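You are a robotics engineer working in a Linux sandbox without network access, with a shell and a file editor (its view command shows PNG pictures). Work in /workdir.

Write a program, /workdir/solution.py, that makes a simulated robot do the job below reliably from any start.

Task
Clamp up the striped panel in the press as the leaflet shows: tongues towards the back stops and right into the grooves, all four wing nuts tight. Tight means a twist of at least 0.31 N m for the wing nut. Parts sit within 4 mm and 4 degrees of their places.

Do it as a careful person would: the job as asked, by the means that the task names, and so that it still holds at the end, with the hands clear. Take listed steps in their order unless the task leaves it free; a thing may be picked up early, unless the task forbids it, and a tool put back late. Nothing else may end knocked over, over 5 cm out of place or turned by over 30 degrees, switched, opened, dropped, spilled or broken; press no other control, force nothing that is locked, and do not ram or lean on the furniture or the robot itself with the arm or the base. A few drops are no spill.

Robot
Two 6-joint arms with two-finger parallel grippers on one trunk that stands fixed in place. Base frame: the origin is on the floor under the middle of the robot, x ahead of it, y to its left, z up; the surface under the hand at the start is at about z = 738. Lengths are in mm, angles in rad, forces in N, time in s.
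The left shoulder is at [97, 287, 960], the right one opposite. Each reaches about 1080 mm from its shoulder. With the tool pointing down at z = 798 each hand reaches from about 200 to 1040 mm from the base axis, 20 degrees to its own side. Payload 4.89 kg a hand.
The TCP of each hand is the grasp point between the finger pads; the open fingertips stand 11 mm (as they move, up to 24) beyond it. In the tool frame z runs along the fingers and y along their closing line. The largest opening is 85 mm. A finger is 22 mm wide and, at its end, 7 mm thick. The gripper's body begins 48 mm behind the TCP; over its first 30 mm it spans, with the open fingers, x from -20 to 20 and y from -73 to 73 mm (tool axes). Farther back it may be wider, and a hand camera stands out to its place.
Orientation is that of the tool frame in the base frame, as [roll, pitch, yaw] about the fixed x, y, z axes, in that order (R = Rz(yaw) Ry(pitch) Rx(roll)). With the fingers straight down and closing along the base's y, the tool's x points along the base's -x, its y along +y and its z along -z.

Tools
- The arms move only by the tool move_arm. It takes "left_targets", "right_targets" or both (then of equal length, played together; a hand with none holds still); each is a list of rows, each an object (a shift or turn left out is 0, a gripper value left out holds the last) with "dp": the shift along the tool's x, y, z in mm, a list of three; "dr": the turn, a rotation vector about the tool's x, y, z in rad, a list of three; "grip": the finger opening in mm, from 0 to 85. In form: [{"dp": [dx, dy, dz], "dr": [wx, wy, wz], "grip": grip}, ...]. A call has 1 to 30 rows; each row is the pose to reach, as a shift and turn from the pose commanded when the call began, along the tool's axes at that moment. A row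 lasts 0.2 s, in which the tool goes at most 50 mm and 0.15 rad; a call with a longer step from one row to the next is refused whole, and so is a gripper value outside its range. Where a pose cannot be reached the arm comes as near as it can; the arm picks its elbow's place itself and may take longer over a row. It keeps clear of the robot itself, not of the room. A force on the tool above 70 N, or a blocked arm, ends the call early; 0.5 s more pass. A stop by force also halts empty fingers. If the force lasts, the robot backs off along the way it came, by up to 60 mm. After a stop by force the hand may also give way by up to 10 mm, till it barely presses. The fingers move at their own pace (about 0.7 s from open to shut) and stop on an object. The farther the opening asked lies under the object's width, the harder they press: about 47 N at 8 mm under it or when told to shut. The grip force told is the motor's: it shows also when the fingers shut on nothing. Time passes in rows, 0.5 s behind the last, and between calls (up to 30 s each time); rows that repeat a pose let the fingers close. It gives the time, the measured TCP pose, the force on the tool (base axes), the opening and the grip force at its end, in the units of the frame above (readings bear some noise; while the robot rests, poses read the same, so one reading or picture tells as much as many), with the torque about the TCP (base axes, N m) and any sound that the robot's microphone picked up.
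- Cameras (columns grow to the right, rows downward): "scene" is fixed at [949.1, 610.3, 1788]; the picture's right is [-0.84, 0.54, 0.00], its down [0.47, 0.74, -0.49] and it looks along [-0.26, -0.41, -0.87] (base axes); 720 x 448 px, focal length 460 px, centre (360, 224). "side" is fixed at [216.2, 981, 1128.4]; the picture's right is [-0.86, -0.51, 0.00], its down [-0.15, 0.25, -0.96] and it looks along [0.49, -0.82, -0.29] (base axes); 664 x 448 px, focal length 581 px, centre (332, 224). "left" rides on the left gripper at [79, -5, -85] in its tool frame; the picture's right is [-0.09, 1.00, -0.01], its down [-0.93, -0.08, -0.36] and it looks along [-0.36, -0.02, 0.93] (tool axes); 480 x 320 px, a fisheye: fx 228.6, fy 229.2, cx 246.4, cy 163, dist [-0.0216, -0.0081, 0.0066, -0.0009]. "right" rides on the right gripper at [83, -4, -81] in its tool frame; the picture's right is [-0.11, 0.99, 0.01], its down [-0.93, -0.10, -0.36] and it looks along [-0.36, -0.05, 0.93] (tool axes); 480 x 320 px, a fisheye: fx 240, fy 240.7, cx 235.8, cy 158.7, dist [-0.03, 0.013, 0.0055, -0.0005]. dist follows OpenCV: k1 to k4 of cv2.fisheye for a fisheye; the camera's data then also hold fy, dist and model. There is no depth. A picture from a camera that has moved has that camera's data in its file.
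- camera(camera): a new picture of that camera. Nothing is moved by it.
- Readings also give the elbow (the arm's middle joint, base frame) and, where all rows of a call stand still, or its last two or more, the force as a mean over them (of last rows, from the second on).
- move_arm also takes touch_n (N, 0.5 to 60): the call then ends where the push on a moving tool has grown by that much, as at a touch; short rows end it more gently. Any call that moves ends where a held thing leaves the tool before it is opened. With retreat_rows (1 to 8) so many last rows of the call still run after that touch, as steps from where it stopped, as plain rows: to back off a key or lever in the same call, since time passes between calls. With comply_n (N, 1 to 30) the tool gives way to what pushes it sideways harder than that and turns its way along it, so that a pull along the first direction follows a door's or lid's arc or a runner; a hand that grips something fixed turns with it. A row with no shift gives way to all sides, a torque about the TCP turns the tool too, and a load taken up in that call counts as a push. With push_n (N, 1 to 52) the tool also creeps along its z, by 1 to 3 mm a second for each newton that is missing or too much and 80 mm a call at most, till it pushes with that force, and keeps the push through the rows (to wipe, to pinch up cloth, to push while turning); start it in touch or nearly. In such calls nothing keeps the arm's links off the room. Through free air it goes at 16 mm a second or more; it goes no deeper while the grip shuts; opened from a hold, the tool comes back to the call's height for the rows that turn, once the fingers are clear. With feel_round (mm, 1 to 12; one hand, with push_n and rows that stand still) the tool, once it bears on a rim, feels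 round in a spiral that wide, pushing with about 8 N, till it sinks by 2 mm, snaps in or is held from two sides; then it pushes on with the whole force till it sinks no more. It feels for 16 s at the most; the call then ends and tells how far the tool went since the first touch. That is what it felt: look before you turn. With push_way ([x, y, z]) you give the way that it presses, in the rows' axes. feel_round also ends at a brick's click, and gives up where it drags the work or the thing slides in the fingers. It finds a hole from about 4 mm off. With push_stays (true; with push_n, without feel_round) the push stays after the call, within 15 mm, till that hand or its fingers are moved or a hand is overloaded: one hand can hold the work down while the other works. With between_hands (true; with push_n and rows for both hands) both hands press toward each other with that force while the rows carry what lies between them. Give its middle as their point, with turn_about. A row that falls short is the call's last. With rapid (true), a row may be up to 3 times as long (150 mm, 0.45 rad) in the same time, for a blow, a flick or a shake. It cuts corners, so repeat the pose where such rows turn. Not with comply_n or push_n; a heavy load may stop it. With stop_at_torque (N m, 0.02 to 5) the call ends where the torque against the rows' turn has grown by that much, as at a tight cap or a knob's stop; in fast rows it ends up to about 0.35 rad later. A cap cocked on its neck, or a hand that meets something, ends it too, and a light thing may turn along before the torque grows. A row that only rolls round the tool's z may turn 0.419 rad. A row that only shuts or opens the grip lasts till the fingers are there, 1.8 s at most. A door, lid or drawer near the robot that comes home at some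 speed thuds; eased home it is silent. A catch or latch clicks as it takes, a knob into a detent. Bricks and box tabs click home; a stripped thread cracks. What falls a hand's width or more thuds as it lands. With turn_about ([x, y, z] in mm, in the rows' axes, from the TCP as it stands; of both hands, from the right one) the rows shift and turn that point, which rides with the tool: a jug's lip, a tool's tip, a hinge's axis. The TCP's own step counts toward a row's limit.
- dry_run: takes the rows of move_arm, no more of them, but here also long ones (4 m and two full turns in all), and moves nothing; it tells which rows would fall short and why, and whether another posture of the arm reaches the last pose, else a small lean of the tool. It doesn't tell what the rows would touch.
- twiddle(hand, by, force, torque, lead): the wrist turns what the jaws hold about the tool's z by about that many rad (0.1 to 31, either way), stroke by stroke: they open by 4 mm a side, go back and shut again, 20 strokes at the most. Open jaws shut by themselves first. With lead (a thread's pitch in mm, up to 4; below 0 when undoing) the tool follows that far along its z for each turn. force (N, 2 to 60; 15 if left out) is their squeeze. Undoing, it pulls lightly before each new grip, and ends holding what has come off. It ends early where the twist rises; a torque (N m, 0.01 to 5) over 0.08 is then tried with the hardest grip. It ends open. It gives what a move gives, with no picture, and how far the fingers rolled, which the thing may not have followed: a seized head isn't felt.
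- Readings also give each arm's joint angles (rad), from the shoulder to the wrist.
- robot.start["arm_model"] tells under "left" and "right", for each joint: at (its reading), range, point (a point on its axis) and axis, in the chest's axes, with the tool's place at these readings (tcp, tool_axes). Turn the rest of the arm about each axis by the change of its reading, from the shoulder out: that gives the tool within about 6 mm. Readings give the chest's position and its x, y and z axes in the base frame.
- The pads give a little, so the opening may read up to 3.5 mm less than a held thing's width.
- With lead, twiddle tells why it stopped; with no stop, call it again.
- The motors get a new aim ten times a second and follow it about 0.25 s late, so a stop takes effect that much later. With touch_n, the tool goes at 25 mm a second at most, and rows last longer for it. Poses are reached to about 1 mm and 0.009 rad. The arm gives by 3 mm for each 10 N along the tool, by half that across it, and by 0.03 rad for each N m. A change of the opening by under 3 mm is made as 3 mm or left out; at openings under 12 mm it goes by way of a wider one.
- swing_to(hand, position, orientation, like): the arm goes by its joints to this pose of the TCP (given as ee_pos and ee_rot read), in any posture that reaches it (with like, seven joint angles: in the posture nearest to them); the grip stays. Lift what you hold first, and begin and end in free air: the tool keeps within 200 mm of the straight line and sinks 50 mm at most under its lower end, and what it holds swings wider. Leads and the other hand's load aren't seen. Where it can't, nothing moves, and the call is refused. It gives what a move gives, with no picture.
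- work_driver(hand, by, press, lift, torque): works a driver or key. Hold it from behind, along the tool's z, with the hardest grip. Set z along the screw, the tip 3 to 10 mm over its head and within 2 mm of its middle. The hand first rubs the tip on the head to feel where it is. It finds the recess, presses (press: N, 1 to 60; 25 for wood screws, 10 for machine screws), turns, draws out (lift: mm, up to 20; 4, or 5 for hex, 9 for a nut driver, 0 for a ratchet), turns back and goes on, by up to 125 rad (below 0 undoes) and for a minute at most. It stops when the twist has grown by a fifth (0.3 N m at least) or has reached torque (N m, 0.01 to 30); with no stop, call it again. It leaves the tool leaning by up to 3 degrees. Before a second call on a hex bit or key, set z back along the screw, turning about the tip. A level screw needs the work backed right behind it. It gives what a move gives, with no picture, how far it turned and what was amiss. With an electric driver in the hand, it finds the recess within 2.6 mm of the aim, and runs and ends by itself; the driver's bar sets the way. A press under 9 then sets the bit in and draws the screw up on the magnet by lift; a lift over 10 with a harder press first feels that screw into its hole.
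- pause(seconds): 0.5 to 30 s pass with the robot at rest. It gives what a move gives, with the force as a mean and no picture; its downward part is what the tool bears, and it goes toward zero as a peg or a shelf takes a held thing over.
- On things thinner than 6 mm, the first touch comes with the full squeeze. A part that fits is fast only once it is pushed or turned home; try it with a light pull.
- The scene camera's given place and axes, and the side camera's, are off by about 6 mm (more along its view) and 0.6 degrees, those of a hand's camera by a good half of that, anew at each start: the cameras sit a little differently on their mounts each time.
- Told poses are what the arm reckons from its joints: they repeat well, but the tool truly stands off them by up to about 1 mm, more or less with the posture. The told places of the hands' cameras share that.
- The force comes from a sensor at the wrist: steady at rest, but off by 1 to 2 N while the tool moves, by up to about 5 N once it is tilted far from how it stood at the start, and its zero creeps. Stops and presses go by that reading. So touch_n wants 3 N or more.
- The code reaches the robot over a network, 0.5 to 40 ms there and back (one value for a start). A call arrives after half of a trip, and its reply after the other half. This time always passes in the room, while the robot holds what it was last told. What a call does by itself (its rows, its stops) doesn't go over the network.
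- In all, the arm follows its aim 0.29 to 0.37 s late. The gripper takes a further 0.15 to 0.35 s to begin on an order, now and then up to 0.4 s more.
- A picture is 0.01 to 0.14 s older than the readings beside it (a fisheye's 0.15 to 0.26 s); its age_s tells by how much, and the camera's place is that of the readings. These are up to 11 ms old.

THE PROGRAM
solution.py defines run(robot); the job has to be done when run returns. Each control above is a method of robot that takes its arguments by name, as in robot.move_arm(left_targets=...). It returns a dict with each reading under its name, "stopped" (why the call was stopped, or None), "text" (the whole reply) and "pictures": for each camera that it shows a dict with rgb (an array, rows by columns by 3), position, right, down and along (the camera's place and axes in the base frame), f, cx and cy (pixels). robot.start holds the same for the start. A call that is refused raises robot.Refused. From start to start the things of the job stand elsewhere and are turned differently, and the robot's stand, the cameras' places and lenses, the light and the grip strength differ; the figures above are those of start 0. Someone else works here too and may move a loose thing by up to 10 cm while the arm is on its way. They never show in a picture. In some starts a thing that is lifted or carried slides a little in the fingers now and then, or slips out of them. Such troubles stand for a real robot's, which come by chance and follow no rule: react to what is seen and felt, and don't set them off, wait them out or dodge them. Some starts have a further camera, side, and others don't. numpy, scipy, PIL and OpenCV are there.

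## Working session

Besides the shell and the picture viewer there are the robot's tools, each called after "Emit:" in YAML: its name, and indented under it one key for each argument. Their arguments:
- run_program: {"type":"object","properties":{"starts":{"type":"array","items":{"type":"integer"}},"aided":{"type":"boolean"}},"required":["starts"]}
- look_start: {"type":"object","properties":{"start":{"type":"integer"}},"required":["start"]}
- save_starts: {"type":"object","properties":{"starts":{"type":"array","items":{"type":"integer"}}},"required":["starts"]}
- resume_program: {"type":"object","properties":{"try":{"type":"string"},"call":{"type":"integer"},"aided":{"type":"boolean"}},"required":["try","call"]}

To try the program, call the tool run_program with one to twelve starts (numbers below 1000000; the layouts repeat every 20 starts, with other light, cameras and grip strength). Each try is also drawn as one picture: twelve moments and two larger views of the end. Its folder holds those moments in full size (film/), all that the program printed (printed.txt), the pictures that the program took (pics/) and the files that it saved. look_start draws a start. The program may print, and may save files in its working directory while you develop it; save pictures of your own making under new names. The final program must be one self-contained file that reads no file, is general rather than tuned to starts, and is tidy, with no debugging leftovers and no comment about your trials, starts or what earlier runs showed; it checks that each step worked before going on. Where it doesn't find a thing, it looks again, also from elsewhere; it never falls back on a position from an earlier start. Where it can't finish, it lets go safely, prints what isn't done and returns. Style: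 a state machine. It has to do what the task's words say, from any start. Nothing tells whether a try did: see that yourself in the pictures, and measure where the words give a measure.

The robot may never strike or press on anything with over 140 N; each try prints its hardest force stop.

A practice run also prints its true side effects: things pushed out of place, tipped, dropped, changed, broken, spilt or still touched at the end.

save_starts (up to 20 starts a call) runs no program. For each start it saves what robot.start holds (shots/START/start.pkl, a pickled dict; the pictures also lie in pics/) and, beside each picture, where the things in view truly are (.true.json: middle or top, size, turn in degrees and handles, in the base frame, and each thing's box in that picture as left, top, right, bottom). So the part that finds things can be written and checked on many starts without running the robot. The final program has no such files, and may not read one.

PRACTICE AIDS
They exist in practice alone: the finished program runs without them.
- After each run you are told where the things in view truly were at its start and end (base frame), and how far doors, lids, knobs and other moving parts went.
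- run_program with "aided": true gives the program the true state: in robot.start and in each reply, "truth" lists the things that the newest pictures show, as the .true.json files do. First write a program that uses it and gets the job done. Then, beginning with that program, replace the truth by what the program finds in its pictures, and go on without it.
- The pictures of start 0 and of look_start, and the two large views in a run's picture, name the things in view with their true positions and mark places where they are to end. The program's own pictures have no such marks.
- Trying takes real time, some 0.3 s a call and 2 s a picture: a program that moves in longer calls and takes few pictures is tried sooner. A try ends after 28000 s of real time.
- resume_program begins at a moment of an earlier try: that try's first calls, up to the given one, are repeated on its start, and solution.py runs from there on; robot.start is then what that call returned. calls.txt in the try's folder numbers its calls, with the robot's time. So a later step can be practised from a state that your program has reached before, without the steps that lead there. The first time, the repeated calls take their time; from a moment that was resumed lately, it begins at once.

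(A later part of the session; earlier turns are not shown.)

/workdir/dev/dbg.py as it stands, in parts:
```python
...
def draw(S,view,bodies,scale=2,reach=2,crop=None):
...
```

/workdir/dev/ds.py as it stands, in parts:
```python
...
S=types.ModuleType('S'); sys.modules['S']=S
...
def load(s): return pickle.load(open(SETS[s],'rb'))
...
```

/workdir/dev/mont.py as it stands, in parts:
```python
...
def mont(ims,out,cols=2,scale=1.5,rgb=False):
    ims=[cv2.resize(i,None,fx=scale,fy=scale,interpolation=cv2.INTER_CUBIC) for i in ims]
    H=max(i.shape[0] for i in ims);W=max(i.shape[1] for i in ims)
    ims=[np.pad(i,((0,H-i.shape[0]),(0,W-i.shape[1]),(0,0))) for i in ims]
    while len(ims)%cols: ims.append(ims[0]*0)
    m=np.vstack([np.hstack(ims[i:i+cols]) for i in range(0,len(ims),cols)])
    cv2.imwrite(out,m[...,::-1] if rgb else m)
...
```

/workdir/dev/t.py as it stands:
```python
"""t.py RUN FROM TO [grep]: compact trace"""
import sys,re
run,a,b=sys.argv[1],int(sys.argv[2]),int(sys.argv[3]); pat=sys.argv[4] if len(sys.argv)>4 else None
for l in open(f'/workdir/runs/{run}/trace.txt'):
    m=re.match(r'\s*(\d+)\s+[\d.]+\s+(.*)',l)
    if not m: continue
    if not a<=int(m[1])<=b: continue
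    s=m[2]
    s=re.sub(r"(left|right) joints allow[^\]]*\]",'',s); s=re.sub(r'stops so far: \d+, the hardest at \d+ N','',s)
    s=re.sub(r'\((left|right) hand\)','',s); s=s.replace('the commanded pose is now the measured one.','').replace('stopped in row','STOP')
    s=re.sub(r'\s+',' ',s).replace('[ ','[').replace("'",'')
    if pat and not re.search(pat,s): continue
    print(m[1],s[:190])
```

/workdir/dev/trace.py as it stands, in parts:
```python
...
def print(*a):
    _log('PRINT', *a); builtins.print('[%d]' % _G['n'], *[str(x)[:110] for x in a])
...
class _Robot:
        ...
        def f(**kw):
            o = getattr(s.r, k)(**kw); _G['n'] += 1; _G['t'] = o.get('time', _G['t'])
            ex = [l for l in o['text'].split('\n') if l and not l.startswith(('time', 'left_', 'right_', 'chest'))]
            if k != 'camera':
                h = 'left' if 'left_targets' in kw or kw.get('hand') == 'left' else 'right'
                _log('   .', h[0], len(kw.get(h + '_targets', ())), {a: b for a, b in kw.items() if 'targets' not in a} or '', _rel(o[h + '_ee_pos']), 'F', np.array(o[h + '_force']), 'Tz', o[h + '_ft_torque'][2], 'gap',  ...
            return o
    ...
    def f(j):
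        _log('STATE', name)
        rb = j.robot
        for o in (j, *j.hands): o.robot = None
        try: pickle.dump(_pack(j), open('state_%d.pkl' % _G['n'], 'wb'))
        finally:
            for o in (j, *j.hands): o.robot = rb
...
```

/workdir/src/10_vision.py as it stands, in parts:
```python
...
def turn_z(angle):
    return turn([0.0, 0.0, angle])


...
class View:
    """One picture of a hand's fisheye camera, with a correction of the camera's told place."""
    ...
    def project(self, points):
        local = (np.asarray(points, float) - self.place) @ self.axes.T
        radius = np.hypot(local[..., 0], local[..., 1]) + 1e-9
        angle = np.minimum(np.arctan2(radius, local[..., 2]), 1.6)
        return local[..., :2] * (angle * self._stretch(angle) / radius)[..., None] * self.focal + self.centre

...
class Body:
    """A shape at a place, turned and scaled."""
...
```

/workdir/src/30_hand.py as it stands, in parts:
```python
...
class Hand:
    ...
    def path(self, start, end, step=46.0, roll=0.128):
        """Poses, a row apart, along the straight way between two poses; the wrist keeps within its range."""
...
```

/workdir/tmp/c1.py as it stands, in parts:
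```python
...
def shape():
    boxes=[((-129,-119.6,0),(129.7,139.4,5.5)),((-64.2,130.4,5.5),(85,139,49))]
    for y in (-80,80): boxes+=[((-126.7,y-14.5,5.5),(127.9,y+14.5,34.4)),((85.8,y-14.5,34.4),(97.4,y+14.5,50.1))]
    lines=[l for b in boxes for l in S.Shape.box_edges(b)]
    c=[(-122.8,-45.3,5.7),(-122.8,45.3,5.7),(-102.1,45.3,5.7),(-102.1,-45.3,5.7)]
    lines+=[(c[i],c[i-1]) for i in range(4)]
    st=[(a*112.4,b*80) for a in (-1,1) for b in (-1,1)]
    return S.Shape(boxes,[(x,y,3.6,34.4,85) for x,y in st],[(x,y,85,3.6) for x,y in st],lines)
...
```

```bash
cd /workdir && python3 dev/t.py 016_start41 104 128; echo; python3 dev/t.py 016_start41 80 420 'touch_n: 5|lower|sight_load|PRINT'
```

```text
104 . l 6 [48.06 -15.73 150.53] F [-0.2 0. 0.1] Tz -0.01 gap 85.3 
105 STATE lay_stave
105 best_grasp (walnut, right, (array([-28.15, 2.43, 25.88]), array([0., 0., -1.]), np.float64(10.0)), np.float64(3.9))
106 . l 18 [-394.01 424.65 352.63] F [-0.6 -0.4 0.4] Tz -0.01 gap 85.3 
107 . r 18 [-35.94 -152.35 113.53] F [0.1 -0.1 0.3] Tz 0.01 gap 85.3 
108 best_fit [-5.88 -150.6 -0.89] -2.4 sup 0.89 moved [0.63 -0.31 0. ]
109 . r 1 [-35.94 -152.35 113.63] F [0.3 -0.1 0.3] Tz 0.02 gap 46.4 
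110 . r 7 [-35.64 -152.29 53.63] F [0.3 -0.4 0.7] Tz 0.01 gap 46.4 
111 best_fit [-6.95 -150.6 -0.89] -2.4 sup 0.86 moved [-1.09 0.15 0. ]
112 . r 8 {touch_n: 8} [-36.89 -152.12 23.43] F [0.3 0.1 0.5] Tz 0.0 gap 46.4 
113 . r 2 [-36.87 -152.21 23.63] F [0.4 0.1 0.4] Tz 0.0 gap 46.4 
114 best_fit [-6.41 -150.63 -0.89] -2.3 sup 0.80 moved [0.54 -0.11 0. ]
115 . r 2 [-36.87 -152.21 23.63] F [-0.2 -0.3 1. ] Tz -0.01 gap 35.9 
116 . r 3 [-36.78 -152.2 83.33] F [0.5 0.1 -1.5] Tz 0.01 gap 35.9 
117 . r 19 [10.46 23.8 82.33] F [0.1 -0.1 -0.5] Tz 0.01 gap 35.9 
117 load before [-30.51 -2.43 24.36]
118 best_fit [7.66 1.33 56.14] -100.4 sup 0.99 moved [-8.23 -0.26 -1.85]
118 sight_load (True, array([-22.52, -2.68, 26.16]), array([-5.31, -2.31, 0.45]))
119 . r 3 [10.75 15.11 71.93] F [0.6 0.2 -0.9] Tz 0.03 gap 35.9 
120 . r 10 {touch_n: 5} [11.18 15.49 58.93] F [0. -0.2 0.1] Tz 0.02 gap 35.9 STOP 10 : the force on the tool changed by as much as was asked; the commanded pose now lies on the rows line, as far
120 lower -1.35
121 . r 1 [11.15 15.69 59.33] F [0.4 -0.2 -0.8] Tz 0.0 gap 35.9 
122 . r 11 {touch_n: 5} [10.99 31.42 59.23] F [0.5 -0.4 -1. ] Tz 0.02 gap 35.9 
123 . r 1 [11.11 31.34 59.43] F [0.3 -0.3 -0.8] Tz 0.02 gap 35.9 
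123 PRINT Trouble: the stave does not meet the fence.
123 STATE recover
124 . r 7 [11. 31.93 150.53] F [0.2 0.1 -1.1] Tz -0.01 gap 35.9 
125 . r 30 [-228.76 -23.3 57.83] F [0.2 -0.2 -0.4] Tz 0.02 gap 35.9 
126 . r 1 [-228.76 -23.3 58.03] F [0.3 -0.2 -0.6] Tz 0.02 gap 35.9 
126 load before [-22.52 -2.68 26.16]
127 best_fit [-225.92 -0.91 32.17] 79.5 sup 1.00 moved [-0.06 -0.16 0.38]
127 sight_load (True, array([-22.46, -2.83, 25.8 ]), array([2.68, -2.76, 1.29]))
128 . r 3 [-228.47 -23.25 46.13] F [0.3 -0.7 -0.8] Tz 0.03 gap 35.9 

91 sight_load (True, array([-28.1 , 0.07, 26.65]), array([0.3 , -10.08, 1.69]))
93 . l 12 {touch_n: 5} [18.55 -33.79 61.73] F [-0.1 -0.3 1.6] Tz -0.02 gap 31.3 STOP 11 : the force on the tool changed by as much as was asked; the commanded pose now lies on the rows line, as
93 lower 0.03
95 . l 11 {touch_n: 5} [17.83 -27.11 62.53] F [-0.8 -1.4 -0.3] Tz 0.0 gap 31.3 STOP 8 : the force on the tool changed by as much as was asked; the commanded pose now lies on the rows line, as f
118 sight_load (True, array([-22.52, -2.68, 26.16]), array([-5.31, -2.31, 0.45]))
120 . r 10 {touch_n: 5} [11.18 15.49 58.93] F [0. -0.2 0.1] Tz 0.02 gap 35.9 STOP 10 : the force on the tool changed by as much as was asked; the commanded pose now lies on the rows line, as far
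120 lower -1.35
122 . r 11 {touch_n: 5} [10.99 31.42 59.23] F [0.5 -0.4 -1. ] Tz 0.02 gap 35.9 
123 PRINT Trouble: the stave does not meet the fence.
127 sight_load (True, array([-22.46, -2.83, 25.8 ]), array([2.68, -2.76, 1.29]))
129 . r 15 {touch_n: 5} [-228.71 -23.6 23.73] F [0.6 0. -0.4] Tz 0.01 gap 35.9 STOP 14 : the force on the tool changed by as much as was asked; the commanded pose now lies on the rows line, as f
129 lower -1.25
169 sight_load (True, array([-29. , -2.43, 28.39]), array([-1.03, 2.3 , 1.49]))
171 . l 12 {touch_n: 5} [14.12 23.26 61.93] F [-0.5 0.3 0.8] Tz 0.01 gap 35.9 STOP 12 : the force on the tool changed by as much as was asked; the commanded pose now lies on the rows line, as fa
171 lower -1.4
173 . l 11 {touch_n: 5} [14.4 28.9 62.43] F [-0.3 -1.7 -0.9] Tz -0.07 gap 35.9 STOP 8 : the force on the tool changed by as much as was asked; the commanded pose now lies on the rows line, as fa
195 sight_load (True, array([-29.12, -2.45, 26.74]), array([-4.55, -0.24, -2.32]))
197 . l 12 {touch_n: 5} [-17.03 21.27 60.73] F [0. -0.2 0.7] Tz -0.04 gap 35.9 STOP 11 : the force on the tool changed by as much as was asked; the commanded pose now lies on the rows line, as f
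197 lower -0.94
199 . l 11 {touch_n: 5} [-17.32 29.45 62.03] F [-0.2 -1.4 -1.1] Tz -0.05 gap 35.9 STOP 9 : the force on the tool changed by as much as was asked; the commanded pose now lies on the rows line, as
222 sight_load (True, array([-19.26, 2.01, 27.25]), array([-1.18, -6.31, 0.13]))
224 . r 11 {touch_n: 5} [-49.13 -25.74 64.03] F [1.1 0.2 0.4] Tz 0.01 gap 35.9 STOP 9 : the force on the tool changed by as much as was asked; the commanded pose now lies on the rows line, as fa
224 lower 2.85
226 . r 11 {touch_n: 5} [-50.39 -10.11 65.33] F [0.3 -0.6 1.2] Tz 0.0 gap 35.9 
227 PRINT Trouble: the stave does not meet the fence.
230 sight_load (True, array([-30.92, 2.04, 26.04]), array([1.92, -39.69, -0.63]))
232 . r 15 {touch_n: 5} [-228.44 28.42 24.63] F [0.6 -0.7 1.2] Tz 0.02 gap 35.9 STOP 15 : the force on the tool changed by as much as was asked; the commanded pose now lies on the rows line, as 
232 lower -2.11
265 sight_load (True, array([-28.04, -2.43, 31.66]), array([10.74, 7.56, 1.64]))
267 . l 11 {touch_n: 5} [-49.13 21.04 64.93] F [-0.5 -0.2 1.2] Tz -0.02 gap 35.6 STOP 11 : the force on the tool changed by as much as was asked; the commanded pose now lies on the rows line, as
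267 lower -1.61
269 . l 11 {touch_n: 5} [-49.83 30.37 65.63] F [-0.9 -1.1 -1.1] Tz -0.02 gap 35.6 STOP 10 : the force on the tool changed by as much as was asked; the commanded pose now lies on the rows line, a
291 sight_load (True, array([-112.07, -2.06, 25.19]), array([-1.36, -15.62, 2.4 ]))
293 . l 14 {touch_n: 5} [-225.99 -112.68 25.73] F [-0.4 -0.6 0.5] Tz -0.04 gap 35.9 STOP 14 : the force on the tool changed by as much as was asked; the commanded pose now lies on the rows line,
293 lower 0.08
307 sight_load (True, array([-28.02, -2.41, 26.94]), array([-3.52, -4.45, 7.53]))
309 . l 11 {touch_n: 5} [-80.65 22.14 61.23] F [-0.2 0.3 0.3] Tz -0.02 gap 35.9 STOP 10 : the force on the tool changed by as much as was asked; the commanded pose now lies on the rows line, as 
309 lower -0.64
311 . l 11 {touch_n: 5} [-80.6 38.42 62.63] F [-0.1 0.1 -1. ] Tz -0.02 gap 35.9 
312 PRINT Trouble: the stave does not meet the fence.
315 sight_load (True, array([-27.98, -2.28, 27.08]), array([0.27, -0.87, -4.05]))
317 . l 15 {touch_n: 5} [-226.48 -28.47 26.23] F [-0.1 -0.1 -0.2] Tz -0.03 gap 35.9 STOP 14 : the force on the tool changed by as much as was asked; the commanded pose now lies on the rows line,
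317 lower -0.8
349 sight_load (True, array([-28.47, -2.75, 26.53]), array([-3.37, -3.32, 7.57]))
351 . l 11 {touch_n: 5} [-80.18 22.93 61.13] F [-0.5 -0.2 0.3] Tz -0.03 gap 35.9 STOP 10 : the force on the tool changed by as much as was asked; the commanded pose now lies on the rows line, as
351 lower -0.33
353 . l 11 {touch_n: 5} [-80.82 38.48 62.13] F [-0.6 -0.3 -1. ] Tz -0.01 gap 35.9 
354 PRINT Trouble: the stave does not meet the fence.
357 sight_load (True, array([-28.18, -2.3 , 26.96]), array([0.97, -2.14, -2.76]))
359 . l 15 {touch_n: 5} [-227.19 -29.62 25.93] F [-0.6 0.3 0.2] Tz -0.03 gap 35.9 STOP 14 : the force on the tool changed by as much as was asked; the commanded pose now lies on the rows line, a
359 lower -0.98
391 sight_load (True, array([-27.9 , -2.75, 26.25]), array([-4.42, -10.08, 7.01]))
393 . l 11 {touch_n: 5} [-79.62 22.63 61.03] F [-0.4 0.4 -0.3] Tz -0.04 gap 35.9 STOP 10 : the force on the tool changed by as much as was asked; the commanded pose now lies on the rows line, as
393 lower -0.3
395 . l 11 {touch_n: 5} [-80.5 38.43 62.03] F [-0.6 -0.2 -1.1] Tz -0.02 gap 35.9 
396 PRINT Trouble: the stave does not meet the fence.
399 sight_load (True, array([-27.74, -2.26, 26.67]), array([0.92, 1.97, -3.08]))
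401 . l 15 {touch_n: 5} [-227.34 -28.23 27.23] F [-0.8 -0.1 0.9] Tz -0.05 gap 35.9 STOP 14 : the force on the tool changed by as much as was asked; the commanded pose now lies on the rows line, 
401 lower 0.85
```

```bash
cd /workdir && python3 dev/t.py 016_start44 436 446; python3 dev/t.py 016_start44 0 900 'survey|PRINT' | cut -c1-250 | head -20; ls runs/016_start44/pics | tail -3
```

```text
436 . r 2 [105.18 -76.26 108.85] F [0.3 0. 0.3] Tz 0.02 gap 24.4 
437 . r 8 {stop_at_torque: 0.25} [105.01 -75.7 109.25] F [1.2 2.1 1.2] Tz 0.04 gap 24.4 
437 stroke (back right, array([2.54, -0.04]), half turns 7.00, 0.0)
437 STATE start_nut
437 best_grasp (nut, None, None, -inf)
437 best_grasp (nut, right, (array([11.63, -0. , 28.92]), array([-0.48, 0. , -0.88]), np.float64(12.0)), 4.0)
438 . r 16 [183.56 -295.07 115.65] F [-0.6 0.1 0.8] Tz 0.01 gap 85.2 
439 best_fit [195.63 -301.06 1. ] 168.7 sup 0.88 moved [-0.16 0.45 0. ]
440 . r 1 [183.59 -294.97 115.65] F [-0.4 -0.1 0.7] Tz 0.02 gap 30.0 
441 . r 7 [183.32 -295.62 60.45] F [0.1 -0.2 0.6] Tz 0.03 gap 30.0 
442 PRINT Trouble: the nut is no longer where it was.
442 STATE recover
443 . r 6 [183.61 -295.7 149.75] F [-0.3 -0.1 1. ] Tz 0.03 gap 30.0 
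443 STATE find_bearings
444 . r 18 [-416.78 -409.27 353.75] F [-0.1 0. 0.2] Tz 0.01 gap 30.0 
445 . l 12 [50.21 227.5 352.15] F [0.4 -0.6 0.6] Tz 0.04 gap 85.2 
47 survey walnut [-161.93 497.58 0. ] 12.7; pine [-13.14 344.52 0. ] 21.3; pine [-62.43 192.11 0. ] 11.8; bar [13.72 -258.08 0. ] 4.4; bar [8.41 -152.46 0. ] 10.4; walnut [28.38 427.04 0. ] 33.
442 PRINT Trouble: the nut is no longer where it was.
461 survey nut [144.39 36.77 0. ] 87.0
464 PRINT Trouble: the nut is no longer where it was.
482 survey nut [144.39 36.77 0. ] 87.0
485 PRINT Trouble: the nut is no longer where it was.
503 survey nut [146.81 36.16 0. ] 81.0
506 PRINT Trouble: the nut is no longer where it was.
524 survey nut [146.81 36.16 0. ] 81.0
527 PRINT Trouble: the nut is no longer where it was.
545 survey nut [145.6 36.46 0. ] 87.0
548 PRINT Trouble: the nut is no longer where it was.
566 survey nut [195.38 -301.82 0. ] 168.0
571 PRINT Trouble: the nut is no longer where it was.
590 survey nut [147.11 37.37 0. ] 177.0
593 PRINT Trouble: the nut is no longer where it was.
611 survey nut [145.6 36.46 0. ] 84.0
614 PRINT Trouble: the nut is no longer where it was.
632 survey nut [147.11 37.37 0. ] 6.0
635 PRINT Trouble: the nut is no longer where it was.
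795_right.png
798_left.json
798_left.png
```

```bash
cd /workdir && cat dev/ds.py dev/mont.py dev/dbg.py
```

```text
import os; os.environ['OMP_NUM_THREADS']='1'; os.environ['OPENBLAS_NUM_THREADS']='1'
import pickle,sys,numpy as np,types,glob,time,cv2
sys.path.insert(0,'/workdir/dev')
from mont import mont
from dbg import draw
S=types.ModuleType('S'); sys.modules['S']=S
exec(compile(''.join(open(f).read() for f in sorted(glob.glob('/workdir/src/*.py'))),'all','exec'),S.__dict__)
np.set_printoptions(precision=2,suppress=True,linewidth=200)
SETS={int(f.split('start')[1].split('/')[0]):f for f in sorted(glob.glob('/workdir/runs/01[45]_start*/P.pkl'))}
def load(s): return pickle.load(open(SETS[s],'rb'))
def view(p,mount,tone=np.zeros(3)):
    v=S.View(p,mount,tone)
    for c in S.finger_hulls(p['gap'],1.5 if mount.any() else 6.0): v.hide(p['tcp']+c@p['tR'].T)
    return v
AB={'grooved pine stave':'G','walnut stave':'W','middle pine stave':'M','tongued pine stave':'T','red clamp bar':'B','wing nut':'n'}
def truths(P):
    out=[]
    for t in P['T']:
        if not any(np.linalg.norm(np.subtract(t['centre'],u['centre']))<6 for u in out): out.append(t)
    return out

C=pickle.load(open('/workdir/tmp/cal.pkl','rb'))
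def setup(s):
    P=load(s); tone={}
    for h,sd in (('left',1),('right',-1)):
        pl=S.Plan([view(P[h+'s%d'%i],C[s,h][3]) for i in range(4)],((400,900),sorted((sd*150,sd*600))),740,8.)
        tone[h]=np.median(pl.tones[pl.seen],0)
    pl,yaw,sc,m,tz=C[s,'left']
    return P,S.Body(S.PRESS,pl,S.turn_z(yaw),sc),lambda k:view(P[k],C[s,P[k]['hand']][3],tone[P[k]['hand']])
import sys,cv2,numpy as np
def mont(ims,out,cols=2,scale=1.5,rgb=False):
    ims=[cv2.resize(i,None,fx=scale,fy=scale,interpolation=cv2.INTER_CUBIC) for i in ims]
    H=max(i.shape[0] for i in ims);W=max(i.shape[1] for i in ims)
    ims=[np.pad(i,((0,H-i.shape[0]),(0,W-i.shape[1]),(0,0))) for i in ims]
    while len(ims)%cols: ims.append(ims[0]*0)
    m=np.vstack([np.hstack(ims[i:i+cols]) for i in range(0,len(ims),cols)])
    cv2.imwrite(out,m[...,::-1] if rgb else m)
if __name__=='__main__':
    out,cols,scale=sys.argv[1:4]
    ims=[]
    for f in sys.argv[4:]:
        i=cv2.imread(f); cv2.putText(i,f.split('/')[-1][:-4],(4,12),0,0.4,(0,255,255),1); ims.append(i)
    mont(ims,out,int(cols),float(scale))
import cv2,numpy as np
def draw(S,view,bodies,scale=2,reach=2,crop=None):
    im=cv2.resize(view.rgb.astype(np.uint8),None,fx=scale,fy=scale,interpolation=cv2.INTER_CUBIC)
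    m=cv2.resize(view.usable.astype(np.uint8),None,fx=scale,fy=scale,interpolation=cv2.INTER_NEAREST)
    cv2.drawContours(im,cv2.findContours(m,cv2.RETR_LIST,cv2.CHAIN_APPROX_NONE)[0],-1,(0,0,255),1)
    for b in bodies:
        M=S.EdgeMatch(view,b,reach,[o for o in bodies if o is not b])
        px=view.project(b.world(M.points))
        for p,w,o in zip(px,M.weights,M.offsets):
            q=tuple(int(round(v)) for v in (p+.5)*scale-.5)
            cv2.circle(im,q,1,(0,255,255) if w>.1 and abs(o)<.5 else (255,255,0) if w>.1 and abs(o)<1 else (255,0,255),-1)
    return im
```

```bash
cd /workdir && cat >> dev/ds.py <<'E'

def run_views(run):
    """call number -> record with .v = View"""
    out={}
    for r in pickle.load(open(f'/workdir/runs/{run}/views.pkl','rb')):
        v=object.__new__(S.View); vars(v).update(r['view']); v.rgb=v.rgb.astype(np.float32)
        v.usable=np.unpackbits(v.usable)[:v.rgb.shape[0]*v.rgb.shape[1]].reshape(v.rgb.shape[:2])>0
        out[r['n']]=types.SimpleNamespace(v=v,**{k:r[k] for k in r if k!='view'})
    return out
def _unpack(o,memo):
    if isinstance(o,list): return [_unpack(x,memo) for x in o]
    if isinstance(o,dict) and '@shape' in o: return getattr(S,o['@shape'])
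    if isinstance(o,dict) and '@cls' in o:
        if id(o) not in memo:
            memo[id(o)]=x=object.__new__(getattr(S,o['@cls'])); vars(x).update({k:_unpack(v,memo) for k,v in o.items() if k!='@cls'})
        return memo[id(o)]
    return o
def run_state(run,n):
    ns=sorted(int(f.split('_')[-1][:-4]) for f in glob.glob(f'/workdir/runs/{run}/state_*.pkl'))
    n=max(k for k in ns if k<=n)
    return _unpack(pickle.load(open(f'/workdir/runs/{run}/state_{n}.pkl','rb')),{})
E
cat > tmp/a.py <<'E'
import sys; sys.path.insert(0,'dev')
from ds import *
V=run_views('016_start41'); J=run_state('016_start41',105)
ims=[]
for n,lp,sg in ((118,[-22.52,-2.68,26.16],1),(222,[-19.26,2.01,27.25],-1),(169,[-29,-2.43,28.39],1),(230,[-30.92,2.04,26.04],-1)):
    r=V[n]; ax=np.diag([-1.,1,-1])@S.turn_z(0 if sg>0 else np.pi)
    b=S.Body(S.TONGUED_STAVE,r.place+r.axes@lp,r.axes@ax,J.press.scale)
    ims.append(draw(S,r.v,[b]))
mont(ims,'tmp/a.png',2,0.8,True)
V=run_views('016_start44')
mont([draw(S,V[n].v,[]) for n in (439,442,464)],'tmp/b.png',2,0.8,True)
E
python3 tmp/a.py
```

```text
(no output)
```

View /workdir/tmp/a.png

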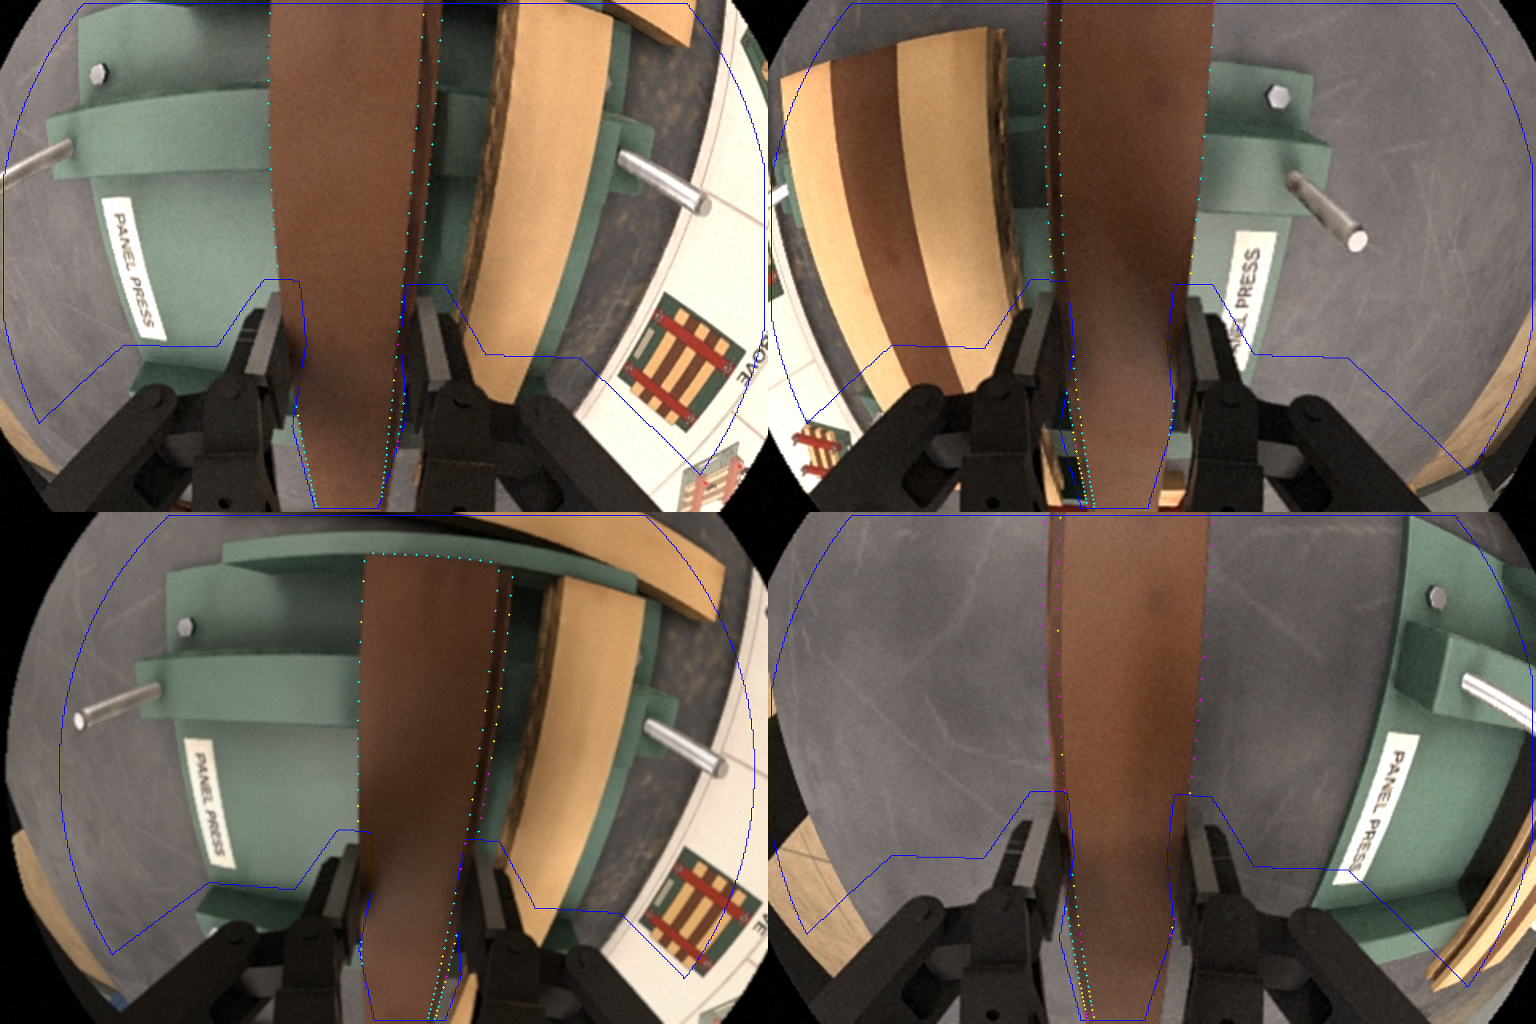

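View /workdir/tmp/b.png

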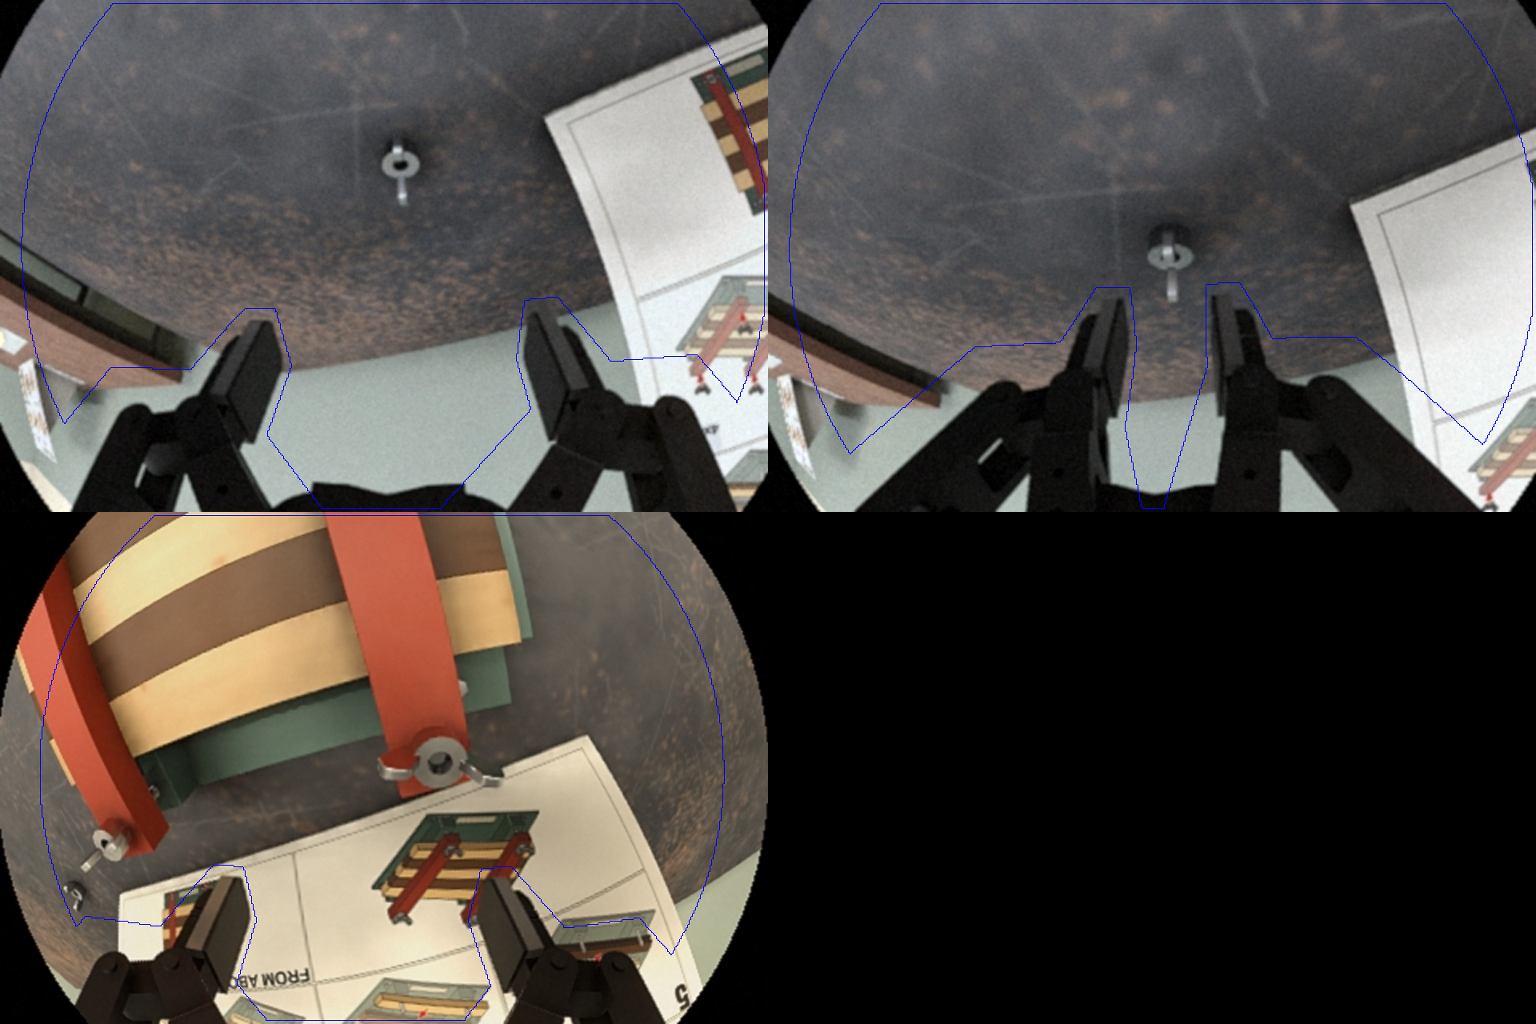

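```bash
cd /workdir && cat > tmp/a.py <<'E'
import sys; sys.path.insert(0,'dev')
from ds import *
from scipy.spatial.transform import Rotation as R
o=[]
for s in range(40):
    st=pickle.load(open(f'shots/{s}/start.pkl','rb'))
    for h in('left','right'):
        v=S.View(st['pictures'][h],np.zeros(6),np.zeros(3)); p=np.array(st[h+'_ee_pos']); A=R.from_euler('xyz',st[h+'_ee_rot']).as_matrix()
        xs=np.arange(40,150.); px=v.project(p+np.c_[xs,0*xs,0*xs+6.5]@A.T)
        o.append([xs[px[:,1]>4].max(),*((v.place-p)@A),np.degrees(np.arcsin((v.axes[2]@A)[0]))])
o=np.array(o); print(np.percentile(o,[0,5,25,50,75,95,100],axis=0))
E
python3 tmp/a.py; python3 dev/t.py 016_start44 0 440 'sight_load|lower|best_grasp' | cut -c1-130; head -3 runs/016_start0/calls.txt | cut -c1-200
```

```text
[[ 84.    74.6   -5.49 -85.9  -30.48]
 [ 92.    75.34  -4.28 -85.1  -29.96]
 [ 98.75  77.6   -2.46 -83.79 -27.58]
 [102.    80.15  -0.3  -82.58 -25.18]
 [106.    82.52   2.68 -80.57 -23.48]
 [111.15  84.55   5.91 -78.8  -21.07]
 [117.    85.6    7.01 -76.94 -20.46]]
79 best_grasp (pine, left, (array([26.21, 0. , 26.4 ]), array([0., 0., -1.]), np.float64(10.0)), 4.0)
91 sight_load (True, array([-26.01, 0. , 28.28]), array([0.19, -1.43, 3.46]))
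93 lower -1.08
105 best_grasp (walnut, left, (array([-26.21, 2.39, 25.94]), array([0., 0., -1.]), np.float64(10.0)), 4.0)
117 sight_load (True, array([-24.72, -1.96, 28.59]), array([-0.94, 3.32, 0.81]))
119 lower -2.24
131 best_grasp (pine, left, (array([-26.21, 2.39, 25.94]), array([0., 0., -1.]), np.float64(10.0)), 4.0)
143 sight_load (True, array([-25.78, -1.88, 28.24]), array([-2.41, -3.83, -0.36]))
145 lower -1.14
157 best_grasp (walnut, left, (array([26.21, 2.39, 25.94]), array([0., 0., -1.]), np.float64(10.0)), 4.0)
169 sight_load (True, array([-25.87, 2.73, 27.8 ]), array([7. , 1.78, 2.61]))
171 lower -1.96
183 best_grasp (pine, left, (array([26.21, 2.39, 25.94]), array([0., 0., -1.]), np.float64(10.0)), 4.0)
195 sight_load (True, array([-26.08, 2.51, 26.97]), array([5.45, -6.17, 3.53]))
197 lower -1.17
209 best_grasp (bar, right, (array([-26.21, 0. , 34.55]), array([0., 0., -1.]), np.float64(5.0)), np.float64(-5.6))
209 best_grasp (bar, right, (array([-26.21, 0. , 27.55]), array([0., 0., -1.]), np.float64(10.0)), 4.0)
222 sight_load (True, array([-27.94, -0.16, 27.89]), array([-0.59, -4.18, -4.53]))
224 lower -0.81
226 best_grasp (bar, right, (array([-26.21, 0. , 34.55]), array([0., 0., -1.]), np.float64(5.0)), np.float64(-5.6))
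226 best_grasp (bar, right, (array([113.06, 0. , 33.75]), array([0.3 , 0. , -0.96]), np.float64(10.0)), 4.0)
238 sight_load (True, array([115.55, -0.66, -0.86]), array([-3.35, 12.55, -2.18]))
240 lower -0.74
242 best_grasp (bar, right, (array([-26.21, 0. , 27.55]), array([0., 0., -1.]), np.float64(10.0)), 4.0)
254 sight_load (True, array([-25.88, -0.08, 28.25]), array([0.2 , 5.68, -2.98]))
256 lower -1.48
258 best_grasp (nut, left, (array([0. , 0. , 28.33]), array([0., 0., -1.]), np.float64(12.0)), 4.0)
271 sight_load (True, array([-1.47, 0.34, 29.31]), array([0.2, -24.9, 0.1]))
273 lower -2.29
318 best_grasp (nut, right, (array([0. , 0. , 28.33]), array([0., 0., -1.]), np.float64(12.0)), 4.0)
331 sight_load (True, array([-1.03, -0.13, 29.44]), array([0. , -18.27, 0.6 ]))
333 lower -1.14
378 best_grasp (nut, right, (array([0. , 2.19, 29.79]), array([-0. , -0.16, -0.99]), np.float64(12.0)), 4.0)
390 sight_load (True, array([1.86, -0.21, 32.71]), array([1.44, -2.15, -1.66]))
392 lower -2.67
437 best_grasp (nut, None, None, -inf)
437 best_grasp (nut, right, (array([11.63, -0. , 28.92]), array([-0.48, 0. , -0.88]), np.float64(12.0)), 4.0)
1 2.0 s move_arm
2 4.7 s move_arm
3 4.7 s camera
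```

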